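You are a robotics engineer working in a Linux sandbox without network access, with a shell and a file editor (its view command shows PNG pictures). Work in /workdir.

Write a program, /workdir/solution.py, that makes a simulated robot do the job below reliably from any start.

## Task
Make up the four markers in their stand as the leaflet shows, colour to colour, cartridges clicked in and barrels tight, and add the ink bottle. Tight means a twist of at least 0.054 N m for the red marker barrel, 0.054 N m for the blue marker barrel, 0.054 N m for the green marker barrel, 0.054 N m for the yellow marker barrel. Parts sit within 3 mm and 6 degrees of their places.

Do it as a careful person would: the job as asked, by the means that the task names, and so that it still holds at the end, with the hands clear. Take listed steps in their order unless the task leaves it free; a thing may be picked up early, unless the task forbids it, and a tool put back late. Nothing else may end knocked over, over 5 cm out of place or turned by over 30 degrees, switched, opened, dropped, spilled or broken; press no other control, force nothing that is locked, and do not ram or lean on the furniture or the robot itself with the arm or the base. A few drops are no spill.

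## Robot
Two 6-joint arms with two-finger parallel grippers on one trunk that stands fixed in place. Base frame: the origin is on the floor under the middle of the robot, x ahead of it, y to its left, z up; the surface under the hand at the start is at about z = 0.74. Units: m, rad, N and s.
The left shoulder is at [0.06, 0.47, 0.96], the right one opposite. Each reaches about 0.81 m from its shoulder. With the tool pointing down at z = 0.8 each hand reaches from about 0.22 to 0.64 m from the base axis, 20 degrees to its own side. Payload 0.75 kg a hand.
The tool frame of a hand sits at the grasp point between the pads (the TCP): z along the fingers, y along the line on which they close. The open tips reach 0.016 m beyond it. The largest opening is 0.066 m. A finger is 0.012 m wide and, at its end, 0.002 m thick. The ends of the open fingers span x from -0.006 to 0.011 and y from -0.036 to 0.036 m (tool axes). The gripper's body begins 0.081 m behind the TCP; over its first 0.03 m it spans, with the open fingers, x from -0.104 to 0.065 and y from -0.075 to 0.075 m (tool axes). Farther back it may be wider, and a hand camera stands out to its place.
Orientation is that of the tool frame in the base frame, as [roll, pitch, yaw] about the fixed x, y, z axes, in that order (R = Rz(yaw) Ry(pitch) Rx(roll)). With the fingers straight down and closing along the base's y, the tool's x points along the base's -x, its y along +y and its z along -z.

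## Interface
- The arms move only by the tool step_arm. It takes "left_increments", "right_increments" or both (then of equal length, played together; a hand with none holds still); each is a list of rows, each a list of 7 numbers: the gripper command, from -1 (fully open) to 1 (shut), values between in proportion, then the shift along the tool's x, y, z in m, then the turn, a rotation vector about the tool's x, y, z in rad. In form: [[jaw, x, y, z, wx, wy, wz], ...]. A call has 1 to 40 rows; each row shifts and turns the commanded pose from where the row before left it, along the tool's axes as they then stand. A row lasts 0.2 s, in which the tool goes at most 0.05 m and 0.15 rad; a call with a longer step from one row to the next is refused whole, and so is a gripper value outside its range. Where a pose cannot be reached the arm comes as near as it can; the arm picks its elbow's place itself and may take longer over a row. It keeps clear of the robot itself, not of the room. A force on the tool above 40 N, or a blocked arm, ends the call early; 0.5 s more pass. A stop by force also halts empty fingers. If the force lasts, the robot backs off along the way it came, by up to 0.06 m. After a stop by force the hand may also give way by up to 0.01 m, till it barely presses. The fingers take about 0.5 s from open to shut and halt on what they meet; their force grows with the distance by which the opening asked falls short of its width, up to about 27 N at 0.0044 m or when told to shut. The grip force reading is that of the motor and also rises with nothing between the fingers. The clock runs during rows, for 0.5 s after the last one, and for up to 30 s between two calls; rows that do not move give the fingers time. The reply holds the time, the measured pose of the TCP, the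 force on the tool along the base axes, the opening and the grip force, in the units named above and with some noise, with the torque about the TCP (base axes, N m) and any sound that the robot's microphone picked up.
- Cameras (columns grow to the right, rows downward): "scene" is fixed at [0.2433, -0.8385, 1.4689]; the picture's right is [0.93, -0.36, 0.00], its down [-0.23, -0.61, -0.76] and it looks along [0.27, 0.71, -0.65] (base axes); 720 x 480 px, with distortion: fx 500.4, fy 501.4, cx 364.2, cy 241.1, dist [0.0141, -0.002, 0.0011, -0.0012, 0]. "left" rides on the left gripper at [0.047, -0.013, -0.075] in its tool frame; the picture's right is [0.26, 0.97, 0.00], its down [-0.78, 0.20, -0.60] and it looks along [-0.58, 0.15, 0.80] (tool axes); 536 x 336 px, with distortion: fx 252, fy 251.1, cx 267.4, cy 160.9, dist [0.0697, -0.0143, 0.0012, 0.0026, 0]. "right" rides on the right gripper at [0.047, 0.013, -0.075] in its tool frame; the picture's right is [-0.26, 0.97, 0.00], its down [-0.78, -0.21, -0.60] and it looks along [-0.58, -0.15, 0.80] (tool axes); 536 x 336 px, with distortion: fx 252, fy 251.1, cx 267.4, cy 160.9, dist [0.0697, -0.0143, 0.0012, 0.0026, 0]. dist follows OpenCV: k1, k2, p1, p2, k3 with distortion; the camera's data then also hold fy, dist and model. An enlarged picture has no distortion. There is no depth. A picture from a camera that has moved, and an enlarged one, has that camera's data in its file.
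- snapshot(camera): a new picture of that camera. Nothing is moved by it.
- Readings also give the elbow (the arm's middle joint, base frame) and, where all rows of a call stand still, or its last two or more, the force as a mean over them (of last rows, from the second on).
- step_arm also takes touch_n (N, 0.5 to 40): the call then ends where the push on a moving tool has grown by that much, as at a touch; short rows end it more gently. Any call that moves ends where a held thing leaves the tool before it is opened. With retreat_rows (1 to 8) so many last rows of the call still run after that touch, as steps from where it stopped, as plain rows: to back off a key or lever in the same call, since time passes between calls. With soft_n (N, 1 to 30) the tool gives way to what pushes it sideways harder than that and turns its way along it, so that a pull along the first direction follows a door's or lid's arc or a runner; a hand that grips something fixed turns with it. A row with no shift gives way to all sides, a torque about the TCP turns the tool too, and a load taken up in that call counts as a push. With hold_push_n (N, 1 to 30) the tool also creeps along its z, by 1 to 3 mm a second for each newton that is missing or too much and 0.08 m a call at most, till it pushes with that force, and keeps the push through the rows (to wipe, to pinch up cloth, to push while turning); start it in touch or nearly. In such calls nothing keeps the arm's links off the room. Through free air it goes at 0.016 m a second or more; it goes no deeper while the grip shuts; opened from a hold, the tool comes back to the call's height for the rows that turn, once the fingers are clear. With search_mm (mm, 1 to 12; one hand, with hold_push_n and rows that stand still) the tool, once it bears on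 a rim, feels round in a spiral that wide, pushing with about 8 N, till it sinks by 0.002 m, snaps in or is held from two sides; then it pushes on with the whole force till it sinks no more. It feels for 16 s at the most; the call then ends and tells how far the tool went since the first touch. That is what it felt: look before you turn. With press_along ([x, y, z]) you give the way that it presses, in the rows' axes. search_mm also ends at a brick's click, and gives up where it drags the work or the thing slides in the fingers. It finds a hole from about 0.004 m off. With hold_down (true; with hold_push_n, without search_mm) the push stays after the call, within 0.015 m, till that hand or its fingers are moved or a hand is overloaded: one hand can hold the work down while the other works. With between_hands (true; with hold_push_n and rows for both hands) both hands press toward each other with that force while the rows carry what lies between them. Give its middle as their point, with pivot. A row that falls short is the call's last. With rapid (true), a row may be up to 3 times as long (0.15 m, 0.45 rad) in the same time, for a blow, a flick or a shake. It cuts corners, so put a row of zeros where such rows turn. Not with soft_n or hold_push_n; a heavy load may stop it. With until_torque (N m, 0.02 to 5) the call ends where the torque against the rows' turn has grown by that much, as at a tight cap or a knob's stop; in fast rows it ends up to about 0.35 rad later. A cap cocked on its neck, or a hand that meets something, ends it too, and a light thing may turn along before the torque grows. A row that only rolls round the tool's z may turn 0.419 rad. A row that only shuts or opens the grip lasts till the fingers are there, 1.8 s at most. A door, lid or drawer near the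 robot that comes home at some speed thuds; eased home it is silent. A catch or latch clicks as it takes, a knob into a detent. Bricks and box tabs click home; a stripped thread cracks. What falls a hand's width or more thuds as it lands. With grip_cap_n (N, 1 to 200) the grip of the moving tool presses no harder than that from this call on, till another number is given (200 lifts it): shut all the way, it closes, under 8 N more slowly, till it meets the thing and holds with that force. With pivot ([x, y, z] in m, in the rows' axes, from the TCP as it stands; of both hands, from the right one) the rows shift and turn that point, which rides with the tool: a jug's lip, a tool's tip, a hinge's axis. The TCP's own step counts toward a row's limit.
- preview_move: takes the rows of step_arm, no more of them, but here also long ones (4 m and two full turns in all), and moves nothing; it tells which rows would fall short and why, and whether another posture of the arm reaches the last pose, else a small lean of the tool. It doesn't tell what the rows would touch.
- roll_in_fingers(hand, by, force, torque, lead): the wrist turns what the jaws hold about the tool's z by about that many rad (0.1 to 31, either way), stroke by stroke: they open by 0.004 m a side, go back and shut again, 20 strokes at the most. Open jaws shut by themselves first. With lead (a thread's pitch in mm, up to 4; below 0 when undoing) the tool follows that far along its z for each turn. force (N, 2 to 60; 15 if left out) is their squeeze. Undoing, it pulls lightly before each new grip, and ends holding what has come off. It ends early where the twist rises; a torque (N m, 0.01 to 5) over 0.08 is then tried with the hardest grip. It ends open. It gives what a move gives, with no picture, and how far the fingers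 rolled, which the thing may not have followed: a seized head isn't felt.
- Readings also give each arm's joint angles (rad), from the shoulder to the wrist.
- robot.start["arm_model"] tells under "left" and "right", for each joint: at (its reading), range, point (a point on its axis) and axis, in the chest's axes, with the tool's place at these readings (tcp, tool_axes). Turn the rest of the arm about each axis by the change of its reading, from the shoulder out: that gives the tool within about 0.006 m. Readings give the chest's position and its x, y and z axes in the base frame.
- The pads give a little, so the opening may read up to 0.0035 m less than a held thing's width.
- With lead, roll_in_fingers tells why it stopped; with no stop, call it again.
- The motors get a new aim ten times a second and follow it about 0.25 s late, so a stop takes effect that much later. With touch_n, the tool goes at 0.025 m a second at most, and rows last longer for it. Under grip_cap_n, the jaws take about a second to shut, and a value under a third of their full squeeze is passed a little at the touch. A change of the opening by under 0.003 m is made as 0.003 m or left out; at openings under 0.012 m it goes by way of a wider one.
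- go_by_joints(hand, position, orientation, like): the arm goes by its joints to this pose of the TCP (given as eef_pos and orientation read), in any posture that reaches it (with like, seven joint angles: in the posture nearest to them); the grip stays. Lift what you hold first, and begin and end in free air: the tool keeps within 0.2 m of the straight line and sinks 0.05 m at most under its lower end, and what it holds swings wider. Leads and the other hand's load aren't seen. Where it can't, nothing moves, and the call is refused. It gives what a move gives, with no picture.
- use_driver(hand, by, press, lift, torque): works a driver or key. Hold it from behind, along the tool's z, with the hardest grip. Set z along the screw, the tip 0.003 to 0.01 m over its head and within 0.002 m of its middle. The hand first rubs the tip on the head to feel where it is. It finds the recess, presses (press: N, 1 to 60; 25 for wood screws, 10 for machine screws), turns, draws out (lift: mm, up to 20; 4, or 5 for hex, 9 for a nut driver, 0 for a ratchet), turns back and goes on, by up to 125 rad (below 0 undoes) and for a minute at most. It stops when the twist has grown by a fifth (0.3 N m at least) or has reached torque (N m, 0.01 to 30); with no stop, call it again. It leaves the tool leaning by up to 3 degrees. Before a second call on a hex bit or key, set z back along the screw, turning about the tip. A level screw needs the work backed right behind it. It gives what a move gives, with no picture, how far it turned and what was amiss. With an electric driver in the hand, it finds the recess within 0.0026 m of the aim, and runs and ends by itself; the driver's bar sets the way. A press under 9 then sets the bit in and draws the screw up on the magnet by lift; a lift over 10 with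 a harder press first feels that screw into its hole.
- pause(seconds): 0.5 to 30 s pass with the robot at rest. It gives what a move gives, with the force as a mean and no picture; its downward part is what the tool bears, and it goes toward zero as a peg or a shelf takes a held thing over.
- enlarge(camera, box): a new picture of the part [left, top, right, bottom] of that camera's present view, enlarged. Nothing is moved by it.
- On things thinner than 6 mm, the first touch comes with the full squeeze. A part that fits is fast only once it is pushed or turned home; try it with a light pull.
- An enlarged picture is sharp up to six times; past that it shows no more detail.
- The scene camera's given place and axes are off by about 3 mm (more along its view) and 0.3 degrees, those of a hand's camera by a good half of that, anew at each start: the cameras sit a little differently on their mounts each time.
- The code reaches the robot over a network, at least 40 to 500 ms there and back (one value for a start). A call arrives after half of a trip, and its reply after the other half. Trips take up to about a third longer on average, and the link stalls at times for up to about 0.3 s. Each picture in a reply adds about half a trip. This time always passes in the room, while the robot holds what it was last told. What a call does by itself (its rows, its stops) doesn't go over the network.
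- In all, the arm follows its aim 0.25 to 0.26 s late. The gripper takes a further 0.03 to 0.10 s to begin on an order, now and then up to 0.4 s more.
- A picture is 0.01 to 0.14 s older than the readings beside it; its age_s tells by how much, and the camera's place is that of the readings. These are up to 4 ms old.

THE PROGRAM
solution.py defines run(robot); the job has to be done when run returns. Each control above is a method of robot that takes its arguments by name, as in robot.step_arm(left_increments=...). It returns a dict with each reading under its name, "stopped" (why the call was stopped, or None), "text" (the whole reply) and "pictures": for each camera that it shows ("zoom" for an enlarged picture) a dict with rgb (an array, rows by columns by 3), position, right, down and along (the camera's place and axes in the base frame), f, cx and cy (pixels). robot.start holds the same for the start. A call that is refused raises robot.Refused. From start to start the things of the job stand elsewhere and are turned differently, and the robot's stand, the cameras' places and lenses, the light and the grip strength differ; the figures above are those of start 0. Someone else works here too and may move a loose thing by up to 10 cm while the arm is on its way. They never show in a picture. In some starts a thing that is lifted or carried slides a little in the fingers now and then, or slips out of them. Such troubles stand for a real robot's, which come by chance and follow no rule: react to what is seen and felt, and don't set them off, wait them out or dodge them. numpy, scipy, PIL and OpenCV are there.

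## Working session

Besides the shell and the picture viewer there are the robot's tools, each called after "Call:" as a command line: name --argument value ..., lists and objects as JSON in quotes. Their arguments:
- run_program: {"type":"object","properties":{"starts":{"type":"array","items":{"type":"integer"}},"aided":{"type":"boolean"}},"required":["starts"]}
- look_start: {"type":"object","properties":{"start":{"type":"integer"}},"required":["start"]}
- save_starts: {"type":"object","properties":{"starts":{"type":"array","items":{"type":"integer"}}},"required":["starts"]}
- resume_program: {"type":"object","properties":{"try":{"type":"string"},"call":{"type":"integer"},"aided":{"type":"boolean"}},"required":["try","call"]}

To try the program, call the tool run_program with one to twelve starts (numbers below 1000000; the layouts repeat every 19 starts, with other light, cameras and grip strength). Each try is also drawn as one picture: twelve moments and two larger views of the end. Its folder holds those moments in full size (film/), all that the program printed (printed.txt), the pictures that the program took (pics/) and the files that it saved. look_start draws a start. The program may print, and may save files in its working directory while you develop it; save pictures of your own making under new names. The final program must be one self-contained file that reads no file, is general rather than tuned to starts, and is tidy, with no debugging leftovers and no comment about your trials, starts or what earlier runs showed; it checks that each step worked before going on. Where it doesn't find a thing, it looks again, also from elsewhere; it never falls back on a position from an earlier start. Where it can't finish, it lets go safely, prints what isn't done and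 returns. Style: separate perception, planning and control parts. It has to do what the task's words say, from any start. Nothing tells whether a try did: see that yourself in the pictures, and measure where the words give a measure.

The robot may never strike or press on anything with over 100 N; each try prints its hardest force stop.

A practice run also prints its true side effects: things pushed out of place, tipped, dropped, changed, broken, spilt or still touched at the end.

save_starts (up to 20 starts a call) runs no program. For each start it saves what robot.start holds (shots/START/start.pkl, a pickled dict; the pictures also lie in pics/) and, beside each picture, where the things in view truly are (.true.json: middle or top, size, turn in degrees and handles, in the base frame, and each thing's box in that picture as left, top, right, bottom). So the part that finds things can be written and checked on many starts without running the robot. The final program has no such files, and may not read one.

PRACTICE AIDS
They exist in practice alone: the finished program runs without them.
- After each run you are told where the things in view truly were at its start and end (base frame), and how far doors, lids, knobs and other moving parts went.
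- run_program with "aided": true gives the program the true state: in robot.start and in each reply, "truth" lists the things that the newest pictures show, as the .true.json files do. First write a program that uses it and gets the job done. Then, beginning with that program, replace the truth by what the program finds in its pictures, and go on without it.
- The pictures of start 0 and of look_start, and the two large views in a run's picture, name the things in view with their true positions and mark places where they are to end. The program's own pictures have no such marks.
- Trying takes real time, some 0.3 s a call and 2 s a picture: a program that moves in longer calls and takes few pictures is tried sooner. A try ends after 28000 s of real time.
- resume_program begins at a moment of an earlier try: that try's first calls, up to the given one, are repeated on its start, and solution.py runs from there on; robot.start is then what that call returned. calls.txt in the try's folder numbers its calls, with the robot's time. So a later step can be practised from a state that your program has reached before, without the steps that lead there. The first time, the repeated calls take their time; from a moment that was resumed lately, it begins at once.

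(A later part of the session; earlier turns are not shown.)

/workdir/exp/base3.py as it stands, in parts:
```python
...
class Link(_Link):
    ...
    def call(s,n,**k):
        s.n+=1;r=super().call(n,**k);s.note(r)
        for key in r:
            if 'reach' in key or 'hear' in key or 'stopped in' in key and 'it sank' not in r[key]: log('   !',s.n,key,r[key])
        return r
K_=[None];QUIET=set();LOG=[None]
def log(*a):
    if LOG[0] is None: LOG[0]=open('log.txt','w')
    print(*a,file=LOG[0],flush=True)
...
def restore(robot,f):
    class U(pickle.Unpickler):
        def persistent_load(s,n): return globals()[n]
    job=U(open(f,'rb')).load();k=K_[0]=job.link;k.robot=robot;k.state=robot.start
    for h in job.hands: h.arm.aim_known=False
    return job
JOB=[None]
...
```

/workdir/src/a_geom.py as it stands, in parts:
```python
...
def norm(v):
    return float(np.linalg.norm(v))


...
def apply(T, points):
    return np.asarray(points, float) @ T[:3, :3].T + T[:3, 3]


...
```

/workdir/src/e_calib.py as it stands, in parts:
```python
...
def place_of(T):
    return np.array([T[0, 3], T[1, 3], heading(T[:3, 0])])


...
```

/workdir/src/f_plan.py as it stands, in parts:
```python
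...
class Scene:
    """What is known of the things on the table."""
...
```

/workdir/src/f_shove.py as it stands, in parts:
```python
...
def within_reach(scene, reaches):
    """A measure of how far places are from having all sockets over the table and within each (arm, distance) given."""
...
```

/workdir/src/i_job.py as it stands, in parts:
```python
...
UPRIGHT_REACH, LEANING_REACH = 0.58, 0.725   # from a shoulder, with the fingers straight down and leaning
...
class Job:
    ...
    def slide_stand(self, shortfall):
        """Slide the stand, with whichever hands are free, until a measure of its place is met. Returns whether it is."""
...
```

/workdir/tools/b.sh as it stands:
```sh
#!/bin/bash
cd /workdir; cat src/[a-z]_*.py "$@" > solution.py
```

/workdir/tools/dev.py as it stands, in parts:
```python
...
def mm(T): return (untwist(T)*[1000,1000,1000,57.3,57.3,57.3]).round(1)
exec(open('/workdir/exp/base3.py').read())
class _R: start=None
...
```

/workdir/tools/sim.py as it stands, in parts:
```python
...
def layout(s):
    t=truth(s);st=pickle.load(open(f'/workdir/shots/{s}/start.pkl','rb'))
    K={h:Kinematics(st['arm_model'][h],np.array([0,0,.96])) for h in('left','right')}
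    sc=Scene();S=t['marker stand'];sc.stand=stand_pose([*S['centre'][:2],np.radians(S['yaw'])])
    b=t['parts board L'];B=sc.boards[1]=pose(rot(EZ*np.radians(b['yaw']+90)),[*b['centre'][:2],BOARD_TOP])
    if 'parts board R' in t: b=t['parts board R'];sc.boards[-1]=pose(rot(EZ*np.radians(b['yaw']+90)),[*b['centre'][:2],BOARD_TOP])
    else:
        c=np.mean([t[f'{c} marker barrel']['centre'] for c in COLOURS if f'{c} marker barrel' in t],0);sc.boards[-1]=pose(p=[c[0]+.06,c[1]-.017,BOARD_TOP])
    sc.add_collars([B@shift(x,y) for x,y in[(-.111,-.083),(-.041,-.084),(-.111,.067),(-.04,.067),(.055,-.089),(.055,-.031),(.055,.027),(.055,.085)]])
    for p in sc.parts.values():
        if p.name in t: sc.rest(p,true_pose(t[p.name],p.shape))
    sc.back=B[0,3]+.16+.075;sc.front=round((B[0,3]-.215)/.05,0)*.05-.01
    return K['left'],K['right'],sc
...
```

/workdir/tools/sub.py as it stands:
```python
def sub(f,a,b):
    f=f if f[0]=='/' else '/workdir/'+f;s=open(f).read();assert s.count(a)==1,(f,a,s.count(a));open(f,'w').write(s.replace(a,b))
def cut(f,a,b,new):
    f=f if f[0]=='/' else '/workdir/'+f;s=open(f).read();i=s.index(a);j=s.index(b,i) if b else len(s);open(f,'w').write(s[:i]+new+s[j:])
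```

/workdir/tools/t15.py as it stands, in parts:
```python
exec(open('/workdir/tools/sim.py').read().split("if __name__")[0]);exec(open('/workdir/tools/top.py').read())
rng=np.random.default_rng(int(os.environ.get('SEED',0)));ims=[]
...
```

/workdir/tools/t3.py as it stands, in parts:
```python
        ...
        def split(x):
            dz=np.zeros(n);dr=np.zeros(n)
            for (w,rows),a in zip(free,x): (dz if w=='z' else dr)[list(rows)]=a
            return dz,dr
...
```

```bash
cd /workdir && cat src/c_shapes.py src/d_find.py
```

```text
# ======================================================================
# Perception: the shapes of the things
# ======================================================================

STAND_HALF = (0.138, 0.045)
STAND_HEIGHT = 0.040
SOCKET_X = dict(zip(COLOURS, (-0.104, -0.052, 0.0, 0.052)))
SOCKET_APOTHEM = 0.0086
RECESS_X, RECESS_RADIUS = 0.106, 0.0188
LABEL_Y, LABEL_HALF = -0.029, (0.016, 0.008)


def stand_outline(eye, filled=()):
    """The stand, origin in the middle of its top, x from the red socket to the bottle's recess."""
    outline = Outline()
    for colour, x in SOCKET_X.items():
        centre = np.array([x, LABEL_Y, 0.0002])
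        for sign in (-1, 1):
            middle = centre + sign * EY * LABEL_HALF[1]
            outline.add_line(middle - EX * 0.013, middle + EX * 0.013, -sign * EY, colour, 0.002, tag=f"label y{sign}")
            middle = centre + sign * EX * LABEL_HALF[0]
            outline.add_line(middle - EY * 0.005, middle + EY * 0.005, -sign * EX, colour, 0.001, tag=f"label x{sign}")
        if colour not in filled:
            for k in range(6):
                out = flat(math.pi / 6 + k * math.pi / 3)
                middle, half = np.array([x, 0, -0.0004]) + out * SOCKET_APOTHEM, np.cross(EZ, out) * 0.0035
                outline.add_line(middle - half, middle + half, -out, "shade", 0.002, 0.3, tag=f"socket{k}")
    if "bottle" not in filled:
        out = ring(30)
        outline.add([RECESS_X, 0, -0.0004] + out * RECESS_RADIUS, np.cross(EZ, out), -out, "shade", 0.3, tag="recess")
    for axis, other, half, length in ((EX, EY, *STAND_HALF), (EY, EX, *STAND_HALF[::-1])):
        for sign in (-1, 1):
            out, run = sign * axis, other * (length - 0.006)
            if eye @ out < half:
                middle = out * (half - 0.0005) - EZ * 0.0003
                outline.add_line(middle - run, middle + run, -out, "wood", 0.004, tag=f"rim{out[:2]}")
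            elif eye @ out > half + 0.15 * eye[2]:
                middle = out * half - EZ * 0.0345
                outline.add_line(middle - run, middle + run, EZ, "wood", 0.006, 0.3, tag=f"foot{out[:2]}")
    return outline


class Turned:
    """A part that is round or six-sided about its z axis, which points up once it is in place.

    Each row of the profile (in mm, from the bottom's middle round to the top's) holds the height, the radius, the
    number of sides (0 if round) and the material from there to the next row; "own" is the part's colour.
    """

    def __init__(self, kind, profile, bore=0.0):
        self.kind, self.bore = kind, bore
        self.z, self.r = (np.array([row[k] for row in profile]) / 1000 for k in (0, 1))
        self.sides, self.materials = ([row[k] for row in profile] for k in (2, 3))
        self.length, self.radius = self.z.max(), self.r.max()
        self.normals = unit(np.column_stack([np.diff(self.z), -np.diff(self.r)]))
        outer = self.r / np.where(self.sides, math.cos(math.pi / 6), 1)
        self.cylinders = np.array([[self.z[k], self.z[k + 1], max(outer[k:k + 2])]
                                   for k in range(len(profile) - 1) if self.z[k + 1] - self.z[k] > 0.0005])

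    def contains(self, points):
        z = points[..., 2]
        row = np.clip(np.searchsorted(self.z, z) - 1, 0, len(self.z) - 1)
        angle = np.arctan2(points[..., 1], points[..., 0])
        out = np.hypot(points[..., 0], points[..., 1])
        out = out * np.where(np.array(self.sides)[row], np.cos(angle % (math.pi / 3) - math.pi / 6), 1)
        return (z > 0) & (z < self.length) & (out < np.interp(z, self.z, self.r) - 0.0002)

    def hull(self, margin=0.0):
        """Points all round the part."""
        return np.vstack([ring(8) * (radius + margin) + EZ * z for low, high, radius in self.cylinders
                          for z in np.linspace(low - margin, high + margin, int((high - low) / 0.008) + 2)])

    def outline(self, eye, colour=None, span=(-1.0, 1.0), outline=None):
        """The visible silhouette and colour boundaries between two heights."""
        found = Outline()
        materials = [colour if material == "own" else material for material in self.materials]
        for k in range(len(self.normals)):
            self.add_flanks(found, eye, k, materials[k])
            if k and self.r[k] > 0.002:
                self.add_rim(found, eye, k, materials[k - 1], materials[k])
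        if self.bore and eye[2] > self.length + 0.5 * norm(eye[:2]):
            out = ring(20)
            found.add(out * self.bore + EZ * (self.length - 0.0005), np.cross(EZ, out), -out, "shade", 0.5, "bore")
        columns = found.arrays()
        points = columns[0]
        sight = points[:, None] + unit(eye - points)[:, None] * np.linspace(0.001, 0.03, 16)[:, None]
        keep = ~self.contains(sight).any(1) & (points[:, 2] >= span[0]) & (points[:, 2] <= span[1])
        outline = Outline() if outline is None else outline
        outline.parts.append([column[keep] for column in columns])
        return outline

    def add_flanks(self, outline, eye, k, material):
        (z0, z1), (r0, r1), (across, up) = self.z[k:k + 2], self.r[k:k + 2], self.normals[k]
        if z1 - z0 < 0.003 or material is None:
            return
        if self.sides[k]:
            facing = across * (ring(6, math.pi / 6) @ eye - r0) + up * (eye[2] - z0) > 0
            outs = ring(6)[facing != np.roll(facing, 1)] / math.cos(math.pi / 6)
            for out in ring(6)[facing & np.roll(facing, 1)] / math.cos(math.pi / 6):
                outline.add_line(out * r0 + EZ * z0, out * r1 + EZ * z1, np.cross(EZ, out), "crease", 0.003, 0.7, "crease")
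        else:
            cosine = (r0 - up / across * (eye[2] - z0)) / (norm(eye[:2]) + 1e-9)
            outs = [flat(heading(eye) + sign * math.acos(cosine)) for sign in (-1, 1) if abs(cosine) < 0.95]
        for out in outs:
            outline.add_line(out * r0 + EZ * z0, out * r1 + EZ * z1, -out, material, 0.0015, tag=f"flank{k}")

    def add_rim(self, outline, eye, k, below, above):
        out = ring(36, math.pi / 36)
        face = ring(6, math.pi / 6).repeat(6, axis=0) if self.sides[k] else out
        points = out * (self.r[k] / np.sum(out * face, 1))[:, None] + EZ * self.z[k]
        seen = [np.sum((face * across + EZ * up) * (eye - points), 1) > 0 for across, up in self.normals[k - 1:k + 1]]
        for side, material, other, sign in ((0, below, above, -1), (1, above, below, 1)):
            if material is not None:
                boundary = other == "white" and material != "white"
                pick = seen[side] & (~seen[1 - side] | boundary)
                across, up = self.normals[k - 1 + side]
                outline.add(points[pick], np.cross(EZ, face[pick]), sign * (EZ * across - face[pick] * up), material,
                            min(1.0, self.r[k] / 0.008), f"rim{k}")


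NIB = Turned("nib unit", [
    (0, 0, 0, "own"), (0, 0.75, 0, "own"), (6.5, 2.5, 0, "own"), (8, 2.5, 0, "white"), (8, 2.9, 0, "white"),
    (14.5, 5.0, 0, "white"), (18, 5.0, 0, "own"), (18, 6.9, 6, "own"), (19.4, 8.2, 6, "own"), (42, 8.2, 6, "own"),
    (42, 7.0, 0, "white"), (50.5, 7.0, 0, "white"), (50.9, 6.6, 0, "white"), (50.9, 0, 0, None)], bore=0.005)
NIB_POINT = 0.018   # how far the point stands out from the six-sided body
CARTRIDGE = Turned("ink cartridge", [
    (0, 0, 0, "white"), (0, 4.0, 0, "white"), (0.8, 4.7, 0, "white"), (12, 4.7, 0, "own"), (61, 4.7, 0, "own"),
    (62, 3.8, 0, "own"), (62, 0, 0, None)])
BARREL = Turned("marker barrel", [
    (0, 0, 0, "own"), (0, 9.4, 0, "own"), (61.8, 9.5, 0, "white"), (68.2, 9.5, 0, "own"), (80.7, 9.5, 0, "own"),
    (82, 8.2, 0, "own"), (82, 0, 0, None)])
BOTTLE = Turned("ink bottle", [
    (0, 0, 0, "dark"), (0, 16.5, 0, "dark"), (1.5, 17.8, 0, "dark"), (40, 17.8, 0, "dark"), (44, 15.8, 0, "dark"),
    (48.5, 10.6, 0, "white"), (62, 10.6, 0, "white"), (63, 10, 0, "white"), (63, 0, 0, None)])
COLLAR = Turned("collar", [
    (0, 0, 0, "pale wood"), (0, 10, 0, "pale wood"), (19, 10, 0, "pale wood"), (19, 0, 0, None)], bore=0.0056)

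BOARD_HALF, BOARD_HEIGHT = (0.16, 0.13), 0.008


def board_outline(eye):
    """The blue top of a parts board, origin in its middle."""
    outline = Outline()
    for axis, other, half, length in ((EX, EY, *BOARD_HALF), (EY, EX, *BOARD_HALF[::-1])):
        for out in (axis, -axis):
            outline.add_line(out * half - other * length, out * half + other * length, -out, "mat", 0.008, tag=f"{out[:2]}")
    return outline


FULL_OPENING = 0.066
TIP_Z, TIP_X = 0.0174, (-0.0017, 0.0080)
PAD = np.array([0.003, 0.0, 0.013])   # the point of the tool at which things are pinched
FINGER_SPREAD = {"camera side": 0.205, "far side": 0.36, "back": 0.42, "pad": 0.10}


def finger_outline(eye, opening):
    """The straight edges at the ends of the two fingers, in the tool frame."""
    outline = Outline()
    for side in (-1, 1):
        near = np.array([TIP_X[1], side * opening / 2, TIP_Z + 0.0002])
        far = np.array([TIP_X[0], side * opening / 2, TIP_Z - 0.0002])
        if side * eye[1] < opening / 2 - 0.004:
            outline.add_line(near + 0.15 * (far - near), near + 0.85 * (far - near), side * EY, "shade", 0.0008)
            run = unit([-FINGER_SPREAD["far side"], side * FINGER_SPREAD["pad"], -1])
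            outline.add_line(far + run * 0.003, far + run * 0.04, side * EY, "shade", 0.002)
        run = unit([FINGER_SPREAD["camera side"], side * FINGER_SPREAD["back"], -1])
        start = near + side * EY * 0.0019
        outline.add_line(start + run * 0.002, start + run * 0.022, -EX, "shade", 0.001)
    return outline


def finger_corners(opening, side, length=0.05):
    """Corners of the wedge that one finger's last part fills."""
    corners = []
    for h in (0.0, length):
        for x in (TIP_X[0] - FINGER_SPREAD["far side"] * h, TIP_X[1] + FINGER_SPREAD["camera side"] * h):
            for y in (FINGER_SPREAD["pad"] * h, 0.002 + FINGER_SPREAD["back"] * h):
                corners.append([x, side * (opening / 2 + y), TIP_Z - h])
    return np.array(corners)


def finger_mask(view, tool, opening):
    """Pixels that the fingers of the hand at `tool` cover in a picture, with a small rim."""
    mask = np.zeros(view.rgb.shape[:2], np.uint8)
    for side in (-1, 1):
        knuckle = [[x, side * (opening / 2 + y), z] for x, z in ((0.031, -0.050), (0.024, -0.037), (0.0, -0.037),
                   (-0.025, -0.07), (0.01, -0.07)) for y in (0.006, 0.033)]
        for corners in (finger_corners(opening, side, 0.07), np.array(knuckle)):
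            pixels = np.clip(view.pixels(apply(tool, corners)), -4000, 4000)
            cv2.fillConvexPoly(mask, cv2.convexHull(np.round(pixels).astype(np.int32)), 1)
    rim = 2 * int(2 + view.focal[0] / 250) + 1
    return cv2.dilate(mask, np.ones((rim, rim), np.uint8)).astype(np.float32)



# ======================================================================
# Perception: finding the things in pictures
# ======================================================================

TABLE_Z = 0.740
STAND_TOP = TABLE_Z + STAND_HEIGHT
BOARD_TOP = TABLE_Z + BOARD_HEIGHT
LOOSE = np.array([0.05, 0.05, 0.05, 0.3, 0.3, 0.3])


def material_map(view, material):
    if material not in view.maps:
        view.maps[material] = likeness(cv2.GaussianBlur(view.rgb, (0, 0), 0.7), material, view.white) * (1 - view.hidden)
    return view.maps[material]


def patches(view, material, least=5):
    """Pixel lists of the connected patches of a material, the largest first."""
    mask = material_map(view, material) > 0.5
    count, labels, stats, _ = cv2.connectedComponentsWithStats(mask.astype(np.uint8))
    order = [k for k in np.argsort(-stats[:, cv2.CC_STAT_AREA]) if k and stats[k, cv2.CC_STAT_AREA] >= least]
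    return [np.argwhere(labels == k)[:, ::-1].astype(float) for k in order[:12]]


def surface_score(view, points, material):
    """Mean likeness of the picture to a material at some points; those out of sight count as unlike."""
    pixels = view.pixels(points)
    return float(np.mean(view.sample(pixels, material_map(view, material)) * view.inside(pixels)))


def find_stand(view, filled=()):
    """The stand's best fit in a picture, found by its row of coloured labels, or None."""
    eye = view.frame[:3, 3]
    spots = {colour: [view.on_plane(patch.mean(0), STAND_TOP) for patch in patches(view, colour)] for colour in COLOURS}
    wood = np.array([[x, y, 0] for x in np.linspace(-0.13, 0.13, 6) for y in (-0.012, 0.03)])
    guesses = []
    for first, second in itertools.combinations(COLOURS, 2):
        for a, b in itertools.product(spots[first], spots[second]):
            scale = (SOCKET_X[second] - SOCKET_X[first]) / (norm(b - a) + 1e-9)
            if 0.75 < scale < 1.35:
                T = pose(rot(EZ * heading(b - a)), eye + (a - eye) * scale) @ shift(-SOCKET_X[first], -LABEL_Y)
                score = sum(surface_score(view, apply(T, [[x, LABEL_Y, 0]]), colour) for colour, x in SOCKET_X.items())
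                guesses.append((score * surface_score(view, apply(T, wood), "wood"), T))
    guesses.sort(key=lambda guess: -guess[0])
    fits = [fit_outline([view], lambda e: stand_outline(e, filled), T, LOOSE, (12, 8, 5, 3, 2))
            for score, T in guesses[:3] if score > 0.5]
    fits = [fit for fit in fits if fit.support > 0.5 and fit.count > 80 and fit.T[2, 2] > 0.95]
    return max(fits, key=lambda fit: fit.support * fit.count, default=None)


def hiding(view, things):
    """The view with the pixels of some things, each a shape and its pose, marked as hidden."""
    view = copy.copy(view)
    view.hidden, view.maps = view.hidden.copy(), {}
    for shape, T in things:
        points = apply(inv(view.frame) @ T, shape.hull(0.0007))
        if points[:, 2].min() > 0.01:
            pixels = np.clip(view.project(points), -4000, 4000)
            cv2.fillConvexPoly(view.hidden, cv2.convexHull(np.round(pixels).astype(np.int32)), 1.0)
    return view


def lying(centre, azimuth, shape):
    """Pose of a part that lies with its middle at `centre` and its top end toward an azimuth."""
    up = flat(azimuth)
    return pose(np.column_stack([np.cross(EZ, up), EZ, up]), centre - up * shape.length / 2)


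def slide_outline(view, outline, T, reach, normal=EZ):
    """Slide a posed outline over the picture to where its materials lie inside it and not outside.

    Returns the score (up to 1) and the pose, moved in the plane of the given normal.
    """
    points, tangents, inward, materials, weights, _ = outline.arrays()
    if not len(points):
        return 0.0, T
    points, origin = apply(T, points), T[:3, 3]
    pixels = view.pixels(points)
    along = unit(view.pixels(points + 1e-4 * tangents @ T[:3, :3].T) - pixels)
    normals = np.column_stack([-along[:, 1], along[:, 0]])
    normals *= np.sign(np.sum(normals * (view.pixels(points + 1e-4 * inward @ T[:3, :3].T) - pixels), 1))[:, None]
    per_metre = view.focal[0] / norm(origin - view.frame[:3, 3])
    steps = np.arange(-reach, reach + 1e-6, 0.0015) * per_metre
    slides = np.stack(np.meshgrid(steps, steps), -1).reshape(-1, 1, 2)
    weights = weights * np.where(materials == "white", 0.3, 1.0) * (materials != "crease")
    score = np.zeros(len(slides))
    for material in set(materials) - {"shade", "crease"}:
        rows, image = materials == material, material_map(view, material)
        for sign in (1, -1):
            probes = slides + pixels[rows] + sign * max(0.0014 * per_metre, 1.8) * normals[rows]
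            score += sign * (view.sample(probes, image) * view.inside(probes)) @ weights[rows]
    best = np.argmax(score)
    middle = points.mean(0)
    move = view.on_plane(view.pixels(middle) + slides[best, 0], middle @ normal, normal) - middle
    return score[best] / (np.sum(weights) + 1e-9), pose(p=move) @ T


def resting_poses(shape, view, pixel, floors):
    """The ways a part may stand or lie on the given floors so that its coloured middle shows at a pixel."""
    middle = 0.6 * shape.length if shape in (NIB, CARTRIDGE) else 0.45 * shape.length
    for floor in floors:
        yield pose(p=view.on_plane(pixel, floor + middle) - EZ * middle)
        if shape is not COLLAR:
            centre = view.on_plane(pixel, floor + shape.radius)
            for azimuth in np.arange(24) * math.pi / 12:
                yield lying(centre - flat(azimuth) * (middle - shape.length / 2), azimuth, shape)


def seen_span(shape, T):
    """The heights of a loose part that show: a standing cartridge has its foot in a collar."""
    return (COLLAR.length + 0.002 if shape is CARTRIDGE and T[2, 2] > 0.8 else -1.0), 1.0


def fit_part(views, shape, colour, T, spread=(0.004, 0.003, 0.1), reach=0.004, span=None):
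    """Fit a part near a pose; `spread` gives the doubt of its level place, of its height and of its lean."""
    span = seen_span(shape, T) if span is None else span
    pixels = reach * max(view.focal[0] / norm(view.frame[:3, 3] - T[:3, 3]) for view in views)
    shifts = np.sqrt(np.square(T[:3, :3]).T @ np.square([spread[0], spread[0], spread[1]]))
    return fit_outline(views, lambda eye: shape.outline(eye, colour, span), T, [*shifts, *[spread[2]] * 3],
                       np.maximum(np.array([1.0, 0.5, 0.25, 0.0]) * pixels, [4, 3, 3, 2]))


def find_parts(view, shape, colour, floors, allowed):
    """Fits of all parts of one kind and colour in a picture, the best first.

    `floors(point)` gives the heights that a part seen there may rest on, `allowed(point)` whether it may be there.
    """
    material = {BOTTLE: "dark", COLLAR: "pale wood"}.get(shape, colour)
    eye, fits = view.frame[:3, 3], []
    for patch in patches(view, material):
        pixel = patch.mean(0)
        place = view.on_plane(pixel, BOARD_TOP + shape.radius)
        area = len(patch) * (norm(place - eye) / view.focal[0]) ** 2 / (2 * shape.radius * shape.length)
        if not (0.08 < area < 5 and allowed(place)):
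            continue
        guesses = sorted((slide_outline(view, shape.outline(apply(inv(T), eye), colour, seen_span(shape, T)), T, 0.015)
                          for T in resting_poses(shape, view, pixel, floors(place))), key=lambda guess: -guess[0])
        for score, T in guesses[:3]:
            if score > max(0.3, 0.75 * guesses[0][0]):
                fit = fit_part([view], shape, colour, T, (0.01, 0.004, 0.12))
                fit.score = score * fit.support
                if fit.support > 0.45 and fit.count > 15:
                    fits.append(fit)
    distinct = []
    for fit in sorted(fits, key=lambda fit: -fit.score):
        middle = EZ * shape.length / 2
        if all(norm(apply(fit.T, middle) - apply(other.T, middle)) > 0.015 for other in distinct):
            distinct.append(fit)
    return distinct


def agreed_parts(views, shape, colour, floors, allowed):
    """Fits of one kind of part from several pictures, scored by how well all the pictures bear each of them out."""
    fits = sorted((fit for view in views for fit in find_parts(view, shape, colour, floors, allowed)),
                  key=lambda fit: -fit.score)[:6]
    for fit in fits:
        checks = [fit_part([view], shape, colour, fit.T, (0.002, 0.001, 0.03), 0.003) for view in views]
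        seen = [check.support for check in checks if check.tried > 0.6 * fit.tried]
        fit.score *= np.mean(seen + [0.5])
    return sorted(fits, key=lambda fit: -fit.score)


def find_collars(view, on_board):
    """Poses of the wooden collars that stand on the boards."""
    fits = find_parts(view, COLLAR, None, lambda point: [BOARD_TOP], on_board)
    return [pose(p=fit.T[:3, 3]) for fit in fits if fit.score > 0.3]


def find_held(view, shape, colour, grasp):
    """The best fit of a part that the fingers should hold in a given grasp, though it may have slid or rolled."""
    eye, expected = view.frame[:3, 3], view.tool @ grasp
    fits = [fit_part([view], shape, colour, expected, (0.002, 0.002, 0.04), 0.003, (-1, 1))]
    if fits[0].support < 0.75 or fits[0].rms > 0.7:
        guesses = []
        for lean in (0.0, -0.12, 0.12, -0.25, 0.25, -0.4, 0.4):
            T = view.tool @ pose(p=PAD) @ pose(rot(EY * lean)) @ pose(p=-PAD) @ grasp
            normal = unit(np.cross(T[:3, 2], view.tool[:3, 1]))
            normal = normal * np.sign(normal @ (eye - T[:3, 3]))
            for along in (-0.006, 0.0, 0.006):
                moved = T @ shift(z=along)
                guesses.append((slide_outline(view, shape.outline(apply(inv(moved), eye), colour), moved, 0.009, normal),
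                                0.1 * abs(lean)))
        guesses.sort(key=lambda guess: guess[1] - guess[0][0])
        rolls = np.radians([0, 15, 30, -15] if shape is NIB else [0])
        fits += [fit_part([view], shape, colour, turned(T, roll), (0.003, 0.003, 0.1), 0.003, (-1, 1))
                 for T in [expected] + [guess[0][1] for guess in guesses[:3]] for roll in rolls]
    usual = max(fits[0].tried, 1)
    for fit in fits:
        between = abs(apply(inv(view.tool) @ fit.T, EZ * shape.length / 2)[1])
        fit.score = fit.support * min(1.0, fit.tried / usual) - 0.1 * fit.rms - 50 * max(0.0, between - 0.0015)
    fits[0].score += 0.04
    best = max(fits, key=lambda fit: fit.score)
    roll = heading((inv(expected) @ best.T)[:3, 0])
    best.T = turned(best.T, (wrap(roll, math.pi / 3) if shape is NIB else 0.0) - roll)
    return best


def find_board(views, side):
    """The best fit of the parts board on one side (1 for left), or None."""
    points = np.vstack([np.zeros((0, 3))] + [view.on_plane(patch[::7], BOARD_TOP) for view in views
                                             for patch in patches(view, "mat", 400)])
    points = points[(np.abs(points[:, 0] - 0.46) < 0.3) & (np.abs(points[:, 1] - side * 0.35) < 0.45)]
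    if len(points) < 100:
        return None
    cells = np.zeros((90, 120), np.float32)
    corner = np.array([0.01, side * 0.35 - 0.6, BOARD_TOP])
    cells[tuple(((points - corner)[:, :2] / 0.01).astype(int).T)] = 1
    guesses = []
    for yaw in np.radians(np.arange(-40, 41, 5)):
        grid = np.abs((np.stack(np.mgrid[-22:23, -22:23], -1) * 0.01) @ rot(EZ * yaw)[:2, :2])
        score = cv2.filter2D(cells, -1, np.all(grid < BOARD_HALF, -1).astype(np.float32), borderType=cv2.BORDER_CONSTANT)
        middle = np.argwhere(score > score.max() - 0.5).mean(0)
        guesses.append((score.max(), pose(rot(EZ * yaw), corner + np.append(middle + 0.5, 0) * 0.01)))
    fits = [fit_outline(views, board_outline, T, [0.03, 0.03, 0.003, 0.01, 0.01, 0.15], (20, 10, 5, 3))
            for _, T in sorted(guesses, key=lambda guess: -guess[0])[:3]]
    best = max(fits, key=lambda fit: fit.count)
    return best if best.support > 0.35 else None


def find_front(views):
    """Where along x the table begins, or None: the line with bright, grey table behind it and something darker before it."""
    xs, ys = np.arange(0.10, 0.42, 0.004), np.arange(-0.4, 0.25, 0.01)
    grid = np.stack([*np.meshgrid(xs, ys, indexing="ij"), np.full((len(xs), len(ys)), TABLE_Z)], -1)
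    edge, seen = np.zeros(len(xs) - 4), np.zeros(len(xs) - 4)
    for view in views:
        pixels = view.pixels(grid)
        shown = view.inside(pixels) & (view.sample(pixels, view.hidden) < 0.5) & (apply(inv(view.frame), grid)[..., 2] > 0.05)
        rgb = view.sample(pixels)
        light, table = rgb.mean(-1), likeness(rgb, "white", view.white) > 0.8
        shown = shown[4:] & shown[:-4]
        edge += np.sum(shown & table[4:] & (light[4:] > 1.25 * light[:-4]), 1)
        seen += shown.sum(1)
    share = np.convolve(edge / (seen + 20), np.ones(3) / 3, "same")
    return xs[np.argmax(share) + 2] if share.max() > 0.3 else None
```

```bash
cd /workdir && ls runs | tail -8; for r in runs/036_start17 runs/036_start12; do echo $r; grep -v "stock\|survey" $r/log.txt | cut -c1-230 | head -90; done
```

```text
032_start10
033_start10
034_start10
035_start10
036_start0
036_start11
036_start12
036_start17
runs/036_start17
  36 calibrated [0.5079 0.0197 0.0395] [0.8 0.9 1.2 0.6 2.2 1.8 1.  1.7 1.  0.5 2.1 1.  1.8 2.2]
  61 front 0.30000000000000016 0.742599225968696
61 stroke L recess [-0.076 -0.083  0.   ] lean 40 to [ 0.4361 -0.0253 -0.3198]
  67 down l [0.8, -0.0, 4.0] lag [-1, 17, 12, 3, -12, -7] w 0.0007
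   ! 75 stopped in row 2 (left hand) the arm was blocked (hand on something outside); the commanded pose is now the measured one
  75 drag l [59.4, 60.9, 9.8] lag [0, 26, 8, 0, 0, 0] w 0.0007
  75 force [-3.6583 -3.0599 -4.    ] 
  82 locate v27 ([41.7, 47.4, 0.0, 0.2, 0.1, 16.3], 0.99, 464) (([0.489, 0.007, 0.76], -2.0, 0), array([ 0.4906,  0.0066, -0.0354]))
82 stroke L recess [-0.091 -0.085  0.   ] lean 40 to [ 0.4083 -0.037  -0.4401]
  89 down l [0.7, -0.3, 3.6] lag [2, 19, 8, 2, -5, -3] w 0.0
  104 drag l [-3.3, -2.9, 12.0] lag [130, 58, -1, 27, 1, 4] w 0.0
  104 force [-7.0345 -2.8549 -4.    ] 
  110 locate v28 ([32.7, 37.1, -0.9, 0.4, 0.3, 14.3], 0.99, 300) (([0.452, -0.017, 0.76], -11.0, 0), array([ 0.4537, -0.0174, -0.1911]))
110 stroke L side [-0.04  0.07 -0.02] [-0.045 -0.075  0.   ] lean 10 to [ 0.4204 -0.0844  0.0541]
  116 down l [8.7, -3.1, 20.6] lag [129, 53, 2, 25, -6, -3] w 0.0
  128 drag l [-1.5, -1.1, 19.6] lag [129, 61, -6, 34, 2, 4] w 0.0
  128 force [-8.1299 -0.058  -0.    ] 
  134 locate v29 ([36.5, 65.2, -0.6, 0.4, -0.1, -13.8], 0.98, 427) (([0.452, -0.017, 0.76], -11.0, 0), array([ 0.4532, -0.0173, -0.1875]))
134 stroke L side [-0.04  0.07 -0.02] [-0.045 -0.075  0.   ] lean 10 to [ 0.4202 -0.0844  0.0577]
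  141 down l [7.6, -5.9, 24.4] lag [134, 60, 0, 26, -2, 4] w 0.0
  153 drag l [-1.1, -0.7, 19.1] lag [129, 58, -1, 33, -2, 3] w 0.0
  153 force [-8.2644  0.0631 -0.    ] 
  159 locate v30 ([36.9, 65.1, -0.5, 0.6, -0.2, -14.1], 0.98, 425) (([0.452, -0.017, 0.76], -11.0, 0), array([ 0.4532, -0.0172, -0.1879]))
159 stroke L side [-0.04  0.07 -0.02] [-0.045 -0.075  0.   ] lean 10 to [ 0.4201 -0.0844  0.0573]
  166 down l [9.5, -3.3, 23.8] lag [130, 58, 3, 30, -9, -2] w 0.0004
  178 drag l [-1.9, -1.3, 19.4] lag [126, 59, -1, 36, -1, -3] w 0.0004
  178 force [-8.1577  0.1966 -0.    ] 
  184 locate v31 ([37.1, 65.1, -0.5, 0.4, -0.1, -14.0], 0.98, 425) (([0.452, -0.017, 0.76], -11.0, 0), array([ 0.4534, -0.0172, -0.1874]))
184 stroke L side [-0.04  0.07 -0.02] [-0.045 -0.075  0.   ] lean 10 to [ 0.4204 -0.0844  0.0578]
  191 down l [4.7, -4.3, 20.2] lag [133, 54, 14, 27, -12, 4] w 0.0
  203 drag l [-1.6, -0.9, 19.3] lag [128, 58, 1, 34, -4, 0] w 0.0
  203 force [-8.3048  0.1182 -0.    ] 
  209 locate v32 ([36.8, 65.1, -0.5, 0.8, -0.3, -14.0], 0.98, 421) (([0.452, -0.017, 0.76], -11.0, 0), array([ 0.4533, -0.0172, -0.1865]))
209 stroke L side [-0.04  0.07 -0.02] [-0.045 -0.075  0.   ] lean 10 to [ 0.4203 -0.0844  0.0588]
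  216 down l [10.6, -2.1, 23.8] lag [134, 58, 5, 29, -12, 0] w 0.0
  228 drag l [-1.4, -0.3, 18.7] lag [129, 58, -1, 36, -2, -1] w 0.0
  228 force [-8.2428  0.0941 -0.    ] 
  234 locate v33 ([36.6, 65.3, -0.6, 0.9, -0.2, -14.1], 0.97, 419) (([0.452, -0.017, 0.76], -11.0, 0), array([ 0.453 , -0.0171, -0.1865]))
234 stroke L side [-0.04  0.07 -0.02] [-0.045 -0.075  0.   ] lean 10 to [ 0.42   -0.0842  0.0587]
  241 down l [58.8, 49.1, 21.5] lag [129, 54, 18, 25, -11, 0] w 0.0
  260 drag l [-0.9, -0.2, 19.2] lag [131, 59, 0, 36, -1, 1] w 0.0
  260 force [-8.522   0.2377 -0.    ] 
  266 locate v34 ([37.2, 64.8, -0.6, 0.6, -0.2, -14.1], 0.98, 426) (([0.452, -0.017, 0.76], -11.0, 0), array([ 0.4533, -0.0174, -0.1881]))
SAVED slid call 267 560.5
runs/036_start12
  35 calibrated [ 0.5815 -0.1793  1.732 ] [0.9 0.5 1.5 1.3 1.1 0.8 1.  0.5 0.8 0.5 1.6 0.8 0.8 1.2]
  60 front 0.24400000000000013 0.6856877475062517
60 stroke R recess [-0.173 -0.028  0.   ] lean 30 to [ 0.4694 -0.177   2.3831]
  67 down r [0.8, 0.9, 1.8] lag [-3, 10, 15, -5, -7, 4] w 0.0
  87 drag r [-0.7, 0.4, -5.6] lag [2, -24, 10, -4, 0, 4] w 0.0
  87 force [ 1.605  1.303 -4.   ] 
  93 locate v27 ([-63.9, -56.7, -1.3, -1.9, 0.9, -25.3], 0.98, 143) (([0.56, -0.18, 0.76], 111.0, 0), array([ 0.5548, -0.1798,  1.9417]))
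93 stroke R recess [-0.149 -0.016  0.   ] lean 20 to [ 0.4501 -0.1654  2.4571]
  98 down r [1.1, 1.2, 1.8] lag [-3, 11, 12, 2, -3, -2] w 0.0
  116 drag r [-0.5, 1.0, 7.3] lag [39, 7, 26, 8, 17, 7] w 0.0
  116 force [-5.93   -2.1912 -4.    ] 
  122 locate v28 ([-3.0, -3.7, 0.7, -1.1, -0.3, 5.0], 0.98, 431) (([0.46, -0.164, 0.76], 146.0, 0), array([ 0.4547, -0.1643,  2.5442]))
122 stroke R side [-0.16  0.02 -0.02] [-0.08   0.112  0.   ] lean 10 to [ 0.3619 -0.0684  2.6886]
  127 down r [-2.1, -0.9, -4.9] lag [3, 18, 0, -5, 6, 8] w 0.0
  144 drag r [-3.6, 4.2, 16.3] lag [81, 19, 14, 43, 19, 4] w 0.0
  144 force [-9.3277  0.1235 -0.    ] 
  150 locate v29 ([16.8, 7.3, -0.8, -0.5, 0.3, -5.0], 0.99, 397) (([0.349, -0.068, 0.76], 149.0, 0), array([ 0.3436, -0.0676,  2.6007]))
SAVED slid call 151 295.2
```

```bash
cd /workdir && ls runs/036_start17; sed -n 88,108p runs/036_start17/calls.txt | cut -c1-330
```

```text
calls.txt
film
film.png
log.txt
pics
printed.txt
solution.py
state_slid.pkl
state_survey.pkl
view_001_calib.pkl
view_002_calib.pkl
view_003_calib.pkl
view_004_calib.pkl
view_005_calib.pkl
view_006_calib.pkl
view_007_calib.pkl
view_008_calib.pkl
view_009_calib.pkl
view_010_calib.pkl
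view_011_calib.pkl
view_012_calib.pkl
view_013_calib.pkl
view_014_calib.pkl
view_015_survey.pkl
view_016_survey.pkl
view_017_survey.pkl
view_018_survey.pkl
view_019_survey.pkl
view_020_survey.pkl
view_021_survey.pkl
view_022_survey.pkl
view_023_survey.pkl
view_024_survey.pkl
view_025_survey.pkl
view_026_survey.pkl
view_027_locate.pkl
view_028_locate.pkl
view_029_locate.pkl
view_030_locate.pkl
view_031_locate.pkl
view_032_locate.pkl
view_033_locate.pkl
view_034_locate.pkl
88 232.3 s step_arm
89 234.0 s step_arm
90 235.3 s step_arm
91 236.6 s step_arm
92 237.8 s step_arm
93 239.1 s step_arm
94 240.4 s step_arm
95 241.7 s step_arm
96 242.9 s step_arm
97 244.2 s step_arm
98 245.5 s step_arm
99 246.8 s step_arm
100 248.8 s step_arm
101 250.1 s step_arm
102 251.3 s step_arm
103 252.9 s step_arm
104 254.2 s step_arm
105 255.9 s step_arm
106 257.8 s step_arm
107 261.2 s step_arm
108 262.7 s step_arm
```

```bash
cd /workdir && python3 - <<'E'
exec(open('/workdir/tools/sub.py').read())
sub('exp/base3.py',"""            if 'reach' in key or 'hear' in key or 'stopped in' in key and 'it sank' not in r[key]: log('   !',s.n,key,r[key])
""","""            if not (key in USUAL or key.split('_',1)[-1] in USUAL or 'it sank' in str(r[key])): log('   !',s.n,key,str(r[key])[:300])
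        for line in r.get('text','').splitlines():
            if not line.startswith(('left_','right_','chest','left joints','right joints','picture','time_s','truth')) and line.split(':')[0] not in r and line.strip(): log('   ?',s.n,line[:300])
""")
sub('exp/base3.py',"K_=[None];","USUAL={'eef_pos','orientation','force','ft_torque','gripper_width','gripper_force','joint angles','elbow','time_s','stopped','text','pictures','truth','chest position','chest axes'}\nK_=[None];")
E
cat > exp/f2.py <<'E'
def run(robot):
    job=JOB[0]=restore(robot,'/workdir/runs/036_start17/state_survey.pkl');sc=job.scene
    job.strokes=28
    print(job.slide_stand(within_reach(sc,[(job.right.kin,UPRIGHT_REACH),(job.left.kin,LEANING_REACH)])),job.strokes)
E
tools/b.sh exp/base3.py exp/f2.py
```

```text
(no output)
```

Call:
resume_program --try "036_start17" --call 61 --aided true

```text
start 17: the program ran to its end; ended at 255 s after 50 calls; force stops 0; side effects: none; picture: runs/037_start17/film.png
truly, at the start (base frame, m): marker stand middle [0.506, 0.02, 0.76], turned 2.0 degrees; red nib unit middle [0.426, 0.266, 0.756], turned -164.0 degrees; blue nib unit middle [0.434, 0.327, 0.756], turned -118.0 degrees; green nib unit middle [0.357, 0.445, 0.756], turned -47.0 degrees; yellow nib unit middle [0.503, 0.389, 0.756], turned -37.0 degrees; ink bottle middle [0.44, -0.252, 0.779], turned -5.0 degrees; red ink cartridge middle [0.564, 0.318, 0.779], turned -91.0 degrees; red marker barrel middle [0.507, -0.297, 0.789], turned -88.0 degrees; blue ink cartridge middle [0.565, 0.434, 0.779], turned -91.0 degrees; blue marker barrel middle [0.504, -0.207, 0.789], turned -88.0 degrees; green ink cartridge middle [0.563, 0.26, 0.779], turned -91.0 degrees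; green marker barrel middle [0.419, -0.209, 0.789], turned -88.0 degrees; yellow ink cartridge middle [0.564, 0.376, 0.779], turned -91.0 degrees; yellow marker barrel middle [0.422, -0.299, 0.789], turned -88.0 degrees; parts board middle [0.509, 0.349, 0.753], turned -91.0 degrees; parts board middle [0.521, -0.276, 0.752], turned -88.0 degrees
truly, at the end (base frame, m): marker stand middle [0.453, -0.015, 0.76], turned -11.0 degrees; red nib unit middle [0.426, 0.266, 0.756], turned -164.0 degrees; blue nib unit middle [0.434, 0.327, 0.756], turned -118.0 degrees; green nib unit middle [0.357, 0.445, 0.756], turned -47.0 degrees; yellow nib unit middle [0.503, 0.389, 0.756], turned -37.0 degrees; ink bottle middle [0.44, -0.252, 0.779], turned -5.0 degrees; red ink cartridge middle [0.564, 0.318, 0.779], turned -91.0 degrees; red marker barrel middle [0.507, -0.297, 0.789], turned -88.0 degrees; blue ink cartridge middle [0.565, 0.434, 0.779], turned -91.0 degrees; blue marker barrel middle [0.504, -0.207, 0.789], turned -88.0 degrees; green ink cartridge middle [0.563, 0.26, 0.779], turned -91.0 degrees; green marker barrel middle [0.419, -0.209, 0.789], turned -88.0 degrees; yellow ink cartridge middle [0.564, 0.376, 0.779], turned -91.0 degrees; yellow marker barrel middle [0.422, -0.299, 0.789], turned -88.0 degrees; parts board middle [0.521, -0.276, 0.752], turned -88.0 degrees; parts board middle [0.509, 0.349, 0.753], turned -91.0 degrees
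False 30
```

```bash
cd /workdir && cut -c1-330 runs/037_start17/log.txt
```

```text
61 stroke L recess [-0.076 -0.083  0.   ] lean 40 to [ 0.4361 -0.0253 -0.3198]
   ! 62 left_mean force [-8.38, 1.87, -0.14]
   ! 62 right_mean force [4.21, -1.06, -0.15]
   ! 62 left joints allow a turn about the tool's z of [5.236, -0.698]
   ! 64 left joints allow a turn about the tool's z of [2.967, -2.967]
   ! 65 left joints allow a turn about the tool's z of [2.967, -2.967]
   ! 66 left joints allow a turn about the tool's z of [2.967, -2.967]
   ! 67 left joints allow a turn about the tool's z of [2.967, -2.967]
  67 down l [0.7, -2.2, 6.6] lag [0, 14, 21, -2, -18, 4] w 0.0
   ! 68 left joints allow a turn about the tool's z of [3.142, -2.967]
   ! 69 left joints allow a turn about the tool's z of [3.142, -2.967]
   ! 70 left joints allow a turn about the tool's z of [3.142, -2.793]
   ! 71 left joints allow a turn about the tool's z of [3.142, -2.793]
   ! 72 left joints allow a turn about the tool's z of [3.142, -2.793]
   ! 73 left joints allow a turn about the tool's z of [3.316, -2.793]
   ! 74 left joints allow a turn about the tool's z of [3.316, -2.793]
   ! 75 left joints allow a turn about the tool's z of [3.316, -2.793]
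   ! 76 left joints allow a turn about the tool's z of [3.316, -2.618]
   ! 77 left joints allow a turn about the tool's z of [3.316, -2.618]
   ! 77 stops so far 1
   ! 77 stopped in row 2 (left hand) the arm was blocked (hand on something outside); the commanded pose is now the measured one
  77 drag l [48.6, 46.9, 9.6] lag [0, 26, 8, 0, 0, 0] w 0.0
  77 force [-6.013  -1.8488 -4.    ] 
   ! 78 left joints allow a turn about the tool's z of [3.316, -2.618]
   ! 78 stops so far 1
   ! 79 left joints allow a turn about the tool's z of [3.316, -2.793]
   ! 79 stops so far 1
   ! 80 left joints allow a turn about the tool's z of [3.316, -2.793]
   ! 80 stops so far 1
   ! 81 left_mean force [-0.35, 0.03, -5.88]
   ! 81 right_mean force [-0.2, 0.04, 0.4]
   ! 81 left joints allow a turn about the tool's z of [3.316, -2.793]
   ! 81 stops so far 1
   ! 82 stops so far 1
   ! 83 left joints allow a turn about the tool's z of [4.189, -1.745]
   ! 83 stops so far 1
   ! 84 taken 
  84 locate v27 ([35.3, 35.9, -0.3, 0.1, 0.0, 13.0], 0.99, 467) (([0.479, -0.002, 0.76], -6.0, 0), array([ 0.4809, -0.0024, -0.0934]))
84 stroke L recess [-0.087 -0.072  0.   ] lean 40 to [ 0.4037 -0.0375 -0.4527]
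   ! 85 left_mean force [5.19, -4.96, -2.24]
   ! 85 right_mean force [-0.22, 0.05, 0.21]
   ! 85 left joints allow a turn about the tool's z of [4.189, -1.745]
   ! 85 stops so far 1
   ! 86 left joints allow a turn about the tool's z of [2.967, -2.967]
   ! 86 stops so far 1
   ! 87 left joints allow a turn about the tool's z of [2.967, -2.967]
   ! 87 stops so far 1
   ! 88 left joints allow a turn about the tool's z of [2.967, -2.967]
   ! 88 stops so far 1
   ! 89 left joints allow a turn about the tool's z of [2.967, -2.967]
   ! 89 stops so far 1
   ! 90 left joints allow a turn about the tool's z of [2.967, -2.967]
   ! 90 stops so far 1
   ! 91 left joints allow a turn about the tool's z of [2.967, -2.967]
   ! 91 stops so far 1
  91 down l [-0.2, -0.7, 6.0] lag [-1, 23, 5, -4, -9, 4] w 0.0
   ! 92 left joints allow a turn about the tool's z of [3.142, -2.967]
   ! 92 stops so far 1
   ! 93 left joints allow a turn about the tool's z of [3.142, -2.967]
   ! 93 stops so far 1
   ! 94 left joints allow a turn about the tool's z of [3.142, -2.967]
   ! 94 stops so far 1
   ! 95 left joints allow a turn about the tool's z of [3.142, -2.793]
   ! 95 stops so far 1
   ! 96 left joints allow a turn about the tool's z of [3.142, -2.793]
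   ! 96 stops so far 1
   ! 97 left joints allow a turn about the tool's z of [3.316, -2.793]
   ! 97 stops so far 1
   ! 98 left joints allow a turn about the tool's z of [3.316, -2.793]
   ! 98 stops so far 1
   ! 99 left joints allow a turn about the tool's z of [3.316, -2.793]
   ! 99 stops so far 1
   ! 100 left joints allow a turn about the tool's z of [3.316, -2.618]
   ! 100 stops so far 1
   ! 101 left joints allow a turn about the tool's z of [3.316, -2.618]
   ! 101 stops so far 1
   ! 102 left joints allow a turn about the tool's z of [3.316, -2.618]
   ! 102 stops so far 1
   ! 103 left joints allow a turn about the tool's z of [3.491, -2.618]
   ! 103 stops so far 1
   ! 104 left joints allow a turn about the tool's z of [3.491, -2.618]
   ! 104 stops so far 1
   ! 105 left joints allow a turn about the tool's z of [3.491, -2.618]
   ! 105 stops so far 1
  105 drag l [-8.1, -1.6, -6.6] lag [-3, 27, -3, -1, 1, 3] w 0.0
  105 force [ 1.6772 -2.1023 -4.    ] 
   ! 106 left joints allow a turn about the tool's z of [3.491, -2.618]
   ! 106 stops so far 1
   ! 107 left joints allow a turn about the tool's z of [3.491, -2.618]
   ! 107 stops so far 1
   ! 108 left joints allow a turn about the tool's z of [3.316, -2.618]
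   ! 108 stops so far 1
   ! 109 left_mean force [4.09, -6.12, -5.29]
   ! 109 right_mean force [-0.06, 0.17, 0.04]
   ! 109 left joints allow a turn about the tool's z of [3.316, -2.618]
   ! 109 stops so far 1
   ! 110 left joints allow a turn about the tool's z of [4.189, -1.745]
   ! 110 stops so far 1
   ! 111 taken 
  111 locate v28 ([36.0, 42.6, -0.4, 0.2, 0.1, 15.1], 0.99, 463) (([0.453, -0.015, 0.76], -11.0, 0), array([ 0.4548, -0.0149, -0.1897]))
```

```bash
cd /workdir && python3 - <<'E'
exec(open('/workdir/tools/sub.py').read())
sub('exp/base3.py',"'chest position','chest axes'}","'chest position','chest axes','mean force','taken','stops so far'}")
sub('exp/base3.py',"or 'it sank' in str(r[key]))","or 'allow a turn' in key or 'it sank' in str(r[key]))")
sub('tools/sim.py',"sc=Scene();S=","sc=Scene();sc.unseen=0;S=")
E
cat > /tmp/a.py <<'E'
exec(open('/workdir/tools/sim.py').read().split("if __name__")[0])
for s in range(19):
    L,R,sc=layout(s);p=place_of(sc.stand)
    d=lambda x,K:norm((apply(sc.stand,[x,0,0])-K.shoulder)[:2])
    print(s,p[:2].round(3),round(math.degrees(p[2])),'front',round(sc.front,2),'back',round(sc.back,2),'R red/yellow/recess',*[f'{d(x,R):.2f}' for x in(-.104,.052,.106)],'L',*[f'{d(x,L):.2f}' for x in(-.104,.052,.106)])
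E
python3 /tmp/a.py; timeout 550 python3 tools/t15.py
```

```text
0 [ 0.543 -0.091] -55 front 0.29 back 0.74 R red/yellow/recess 0.63 0.61 0.62 L 0.64 0.79 0.85
1 [0.489 0.055] 7 front 0.29 back 0.74 R red/yellow/recess 0.61 0.72 0.76 L 0.54 0.63 0.67
2 [0.412 0.002] -51 front 0.19 back 0.64 R red/yellow/recess 0.62 0.58 0.57 L 0.48 0.64 0.69
3 [ 0.475 -0.081] 23 front 0.24 back 0.69 R red/yellow/recess 0.47 0.62 0.67 L 0.67 0.70 0.72
4 [ 0.481 -0.139] 172 front 0.24 back 0.69 R red/yellow/recess 0.61 0.50 0.47 L 0.81 0.71 0.67
5 [ 0.538 -0.026] -157 front 0.29 back 0.74 R red/yellow/recess 0.75 0.60 0.55 L 0.73 0.67 0.66
6 [ 0.514 -0.006] 45 front 0.29 back 0.74 R red/yellow/recess 0.55 0.70 0.76 L 0.67 0.66 0.66
7 [ 0.471 -0.164] 93 front 0.29 back 0.74 R red/yellow/recess 0.46 0.54 0.58 L 0.85 0.71 0.67
8 [ 0.477 -0.058] -62 front 0.24 back 0.69 R red/yellow/recess 0.62 0.57 0.57 L 0.57 0.72 0.78
9 [ 0.456 -0.075] -28 front 0.24 back 0.69 R red/yellow/recess 0.54 0.58 0.60 L 0.58 0.72 0.77
10 [ 0.405 -0.015] 66 front 0.24 back 0.69 R red/yellow/recess 0.47 0.62 0.67 L 0.65 0.57 0.55
11 [ 0.55  -0.042] -110 front 0.24 back 0.69 R red/yellow/recess 0.74 0.61 0.56 L 0.67 0.73 0.76
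12 [ 0.587 -0.179] 99 front 0.24 back 0.69 R red/yellow/recess 0.57 0.62 0.65 L 0.93 0.79 0.75
13 [ 0.517 -0.082] -33 front 0.29 back 0.74 R red/yellow/recess 0.58 0.62 0.64 L 0.62 0.77 0.82
14 [0.453 0.041] -16 front 0.19 back 0.64 R red/yellow/recess 0.61 0.67 0.69 L 0.50 0.63 0.67
15 [ 0.557 -0.127] -95 front 0.24 back 0.69 R red/yellow/recess 0.67 0.57 0.54 L 0.71 0.81 0.86
16 [ 0.519 -0.049] 80 front 0.24 back 0.69 R red/yellow/recess 0.54 0.66 0.71 L 0.76 0.66 0.63
17 [0.506 0.02 ] 2 front 0.29 back 0.74 R red/yellow/recess 0.59 0.70 0.74 L 0.57 0.67 0.71
18 [ 0.514 -0.019] 73 front 0.19 back 0.64 R red/yellow/recess 0.55 0.69 0.74 L 0.73 0.64 0.62
0 Rred138/30 || Lside88/20 Rside50/20 1.2
1 Lrec175/40 Rrec25/10 || Rside125/30 Rside25/20 Rside12/40 STUCK 28 42.1
2 Lside62/10 || Rside38/20 2.2
3 Lrec62/40 || Rside62/40 3.5
4 Rrec138/10 || Rside12/40 Lside50/30 STUCK 64 36.0
5 Rrec112/0 Rrec100/10 || Lside50/30 Rside175/20 Lside25/20 14.8
6 Rred75/0 Lside88/30 || Rside50/40 Rside100/40 12.9
7 Rrec162/10 Rrec112/10 || Lside150/40 Rside112/20 6.7
8 Lside75/40 || Rside75/20 Rside25/20 2.0
9 || 0.0
10 Lrec62/10 || Rside38/40 1.0
11 Rrec150/10 Lside138/30 || Rside88/20 STUCK 162 20.2
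12 Rrec175/30 Rside162/10 || STUCK 220 17.4
13 Rred100/10 || Rside25/40 Rside13/30 Lside88/20 14.1
14 Lside112/30 || Rside100/20 0.7
15 Rside175/30 Rrec25/0 || Rside162/20 Rside37/40 1.9
16 Rred175/0 || Rside138/40 Rside62/30 1.8
17 Lrec138/40 || Rside112/40 Lside25/30 Rside12/20 Lside75/20 25.8
18 Lrec162/30 Lrec75/0 || Lside37/30 Lside62/20 Lside125/20 6.0
```

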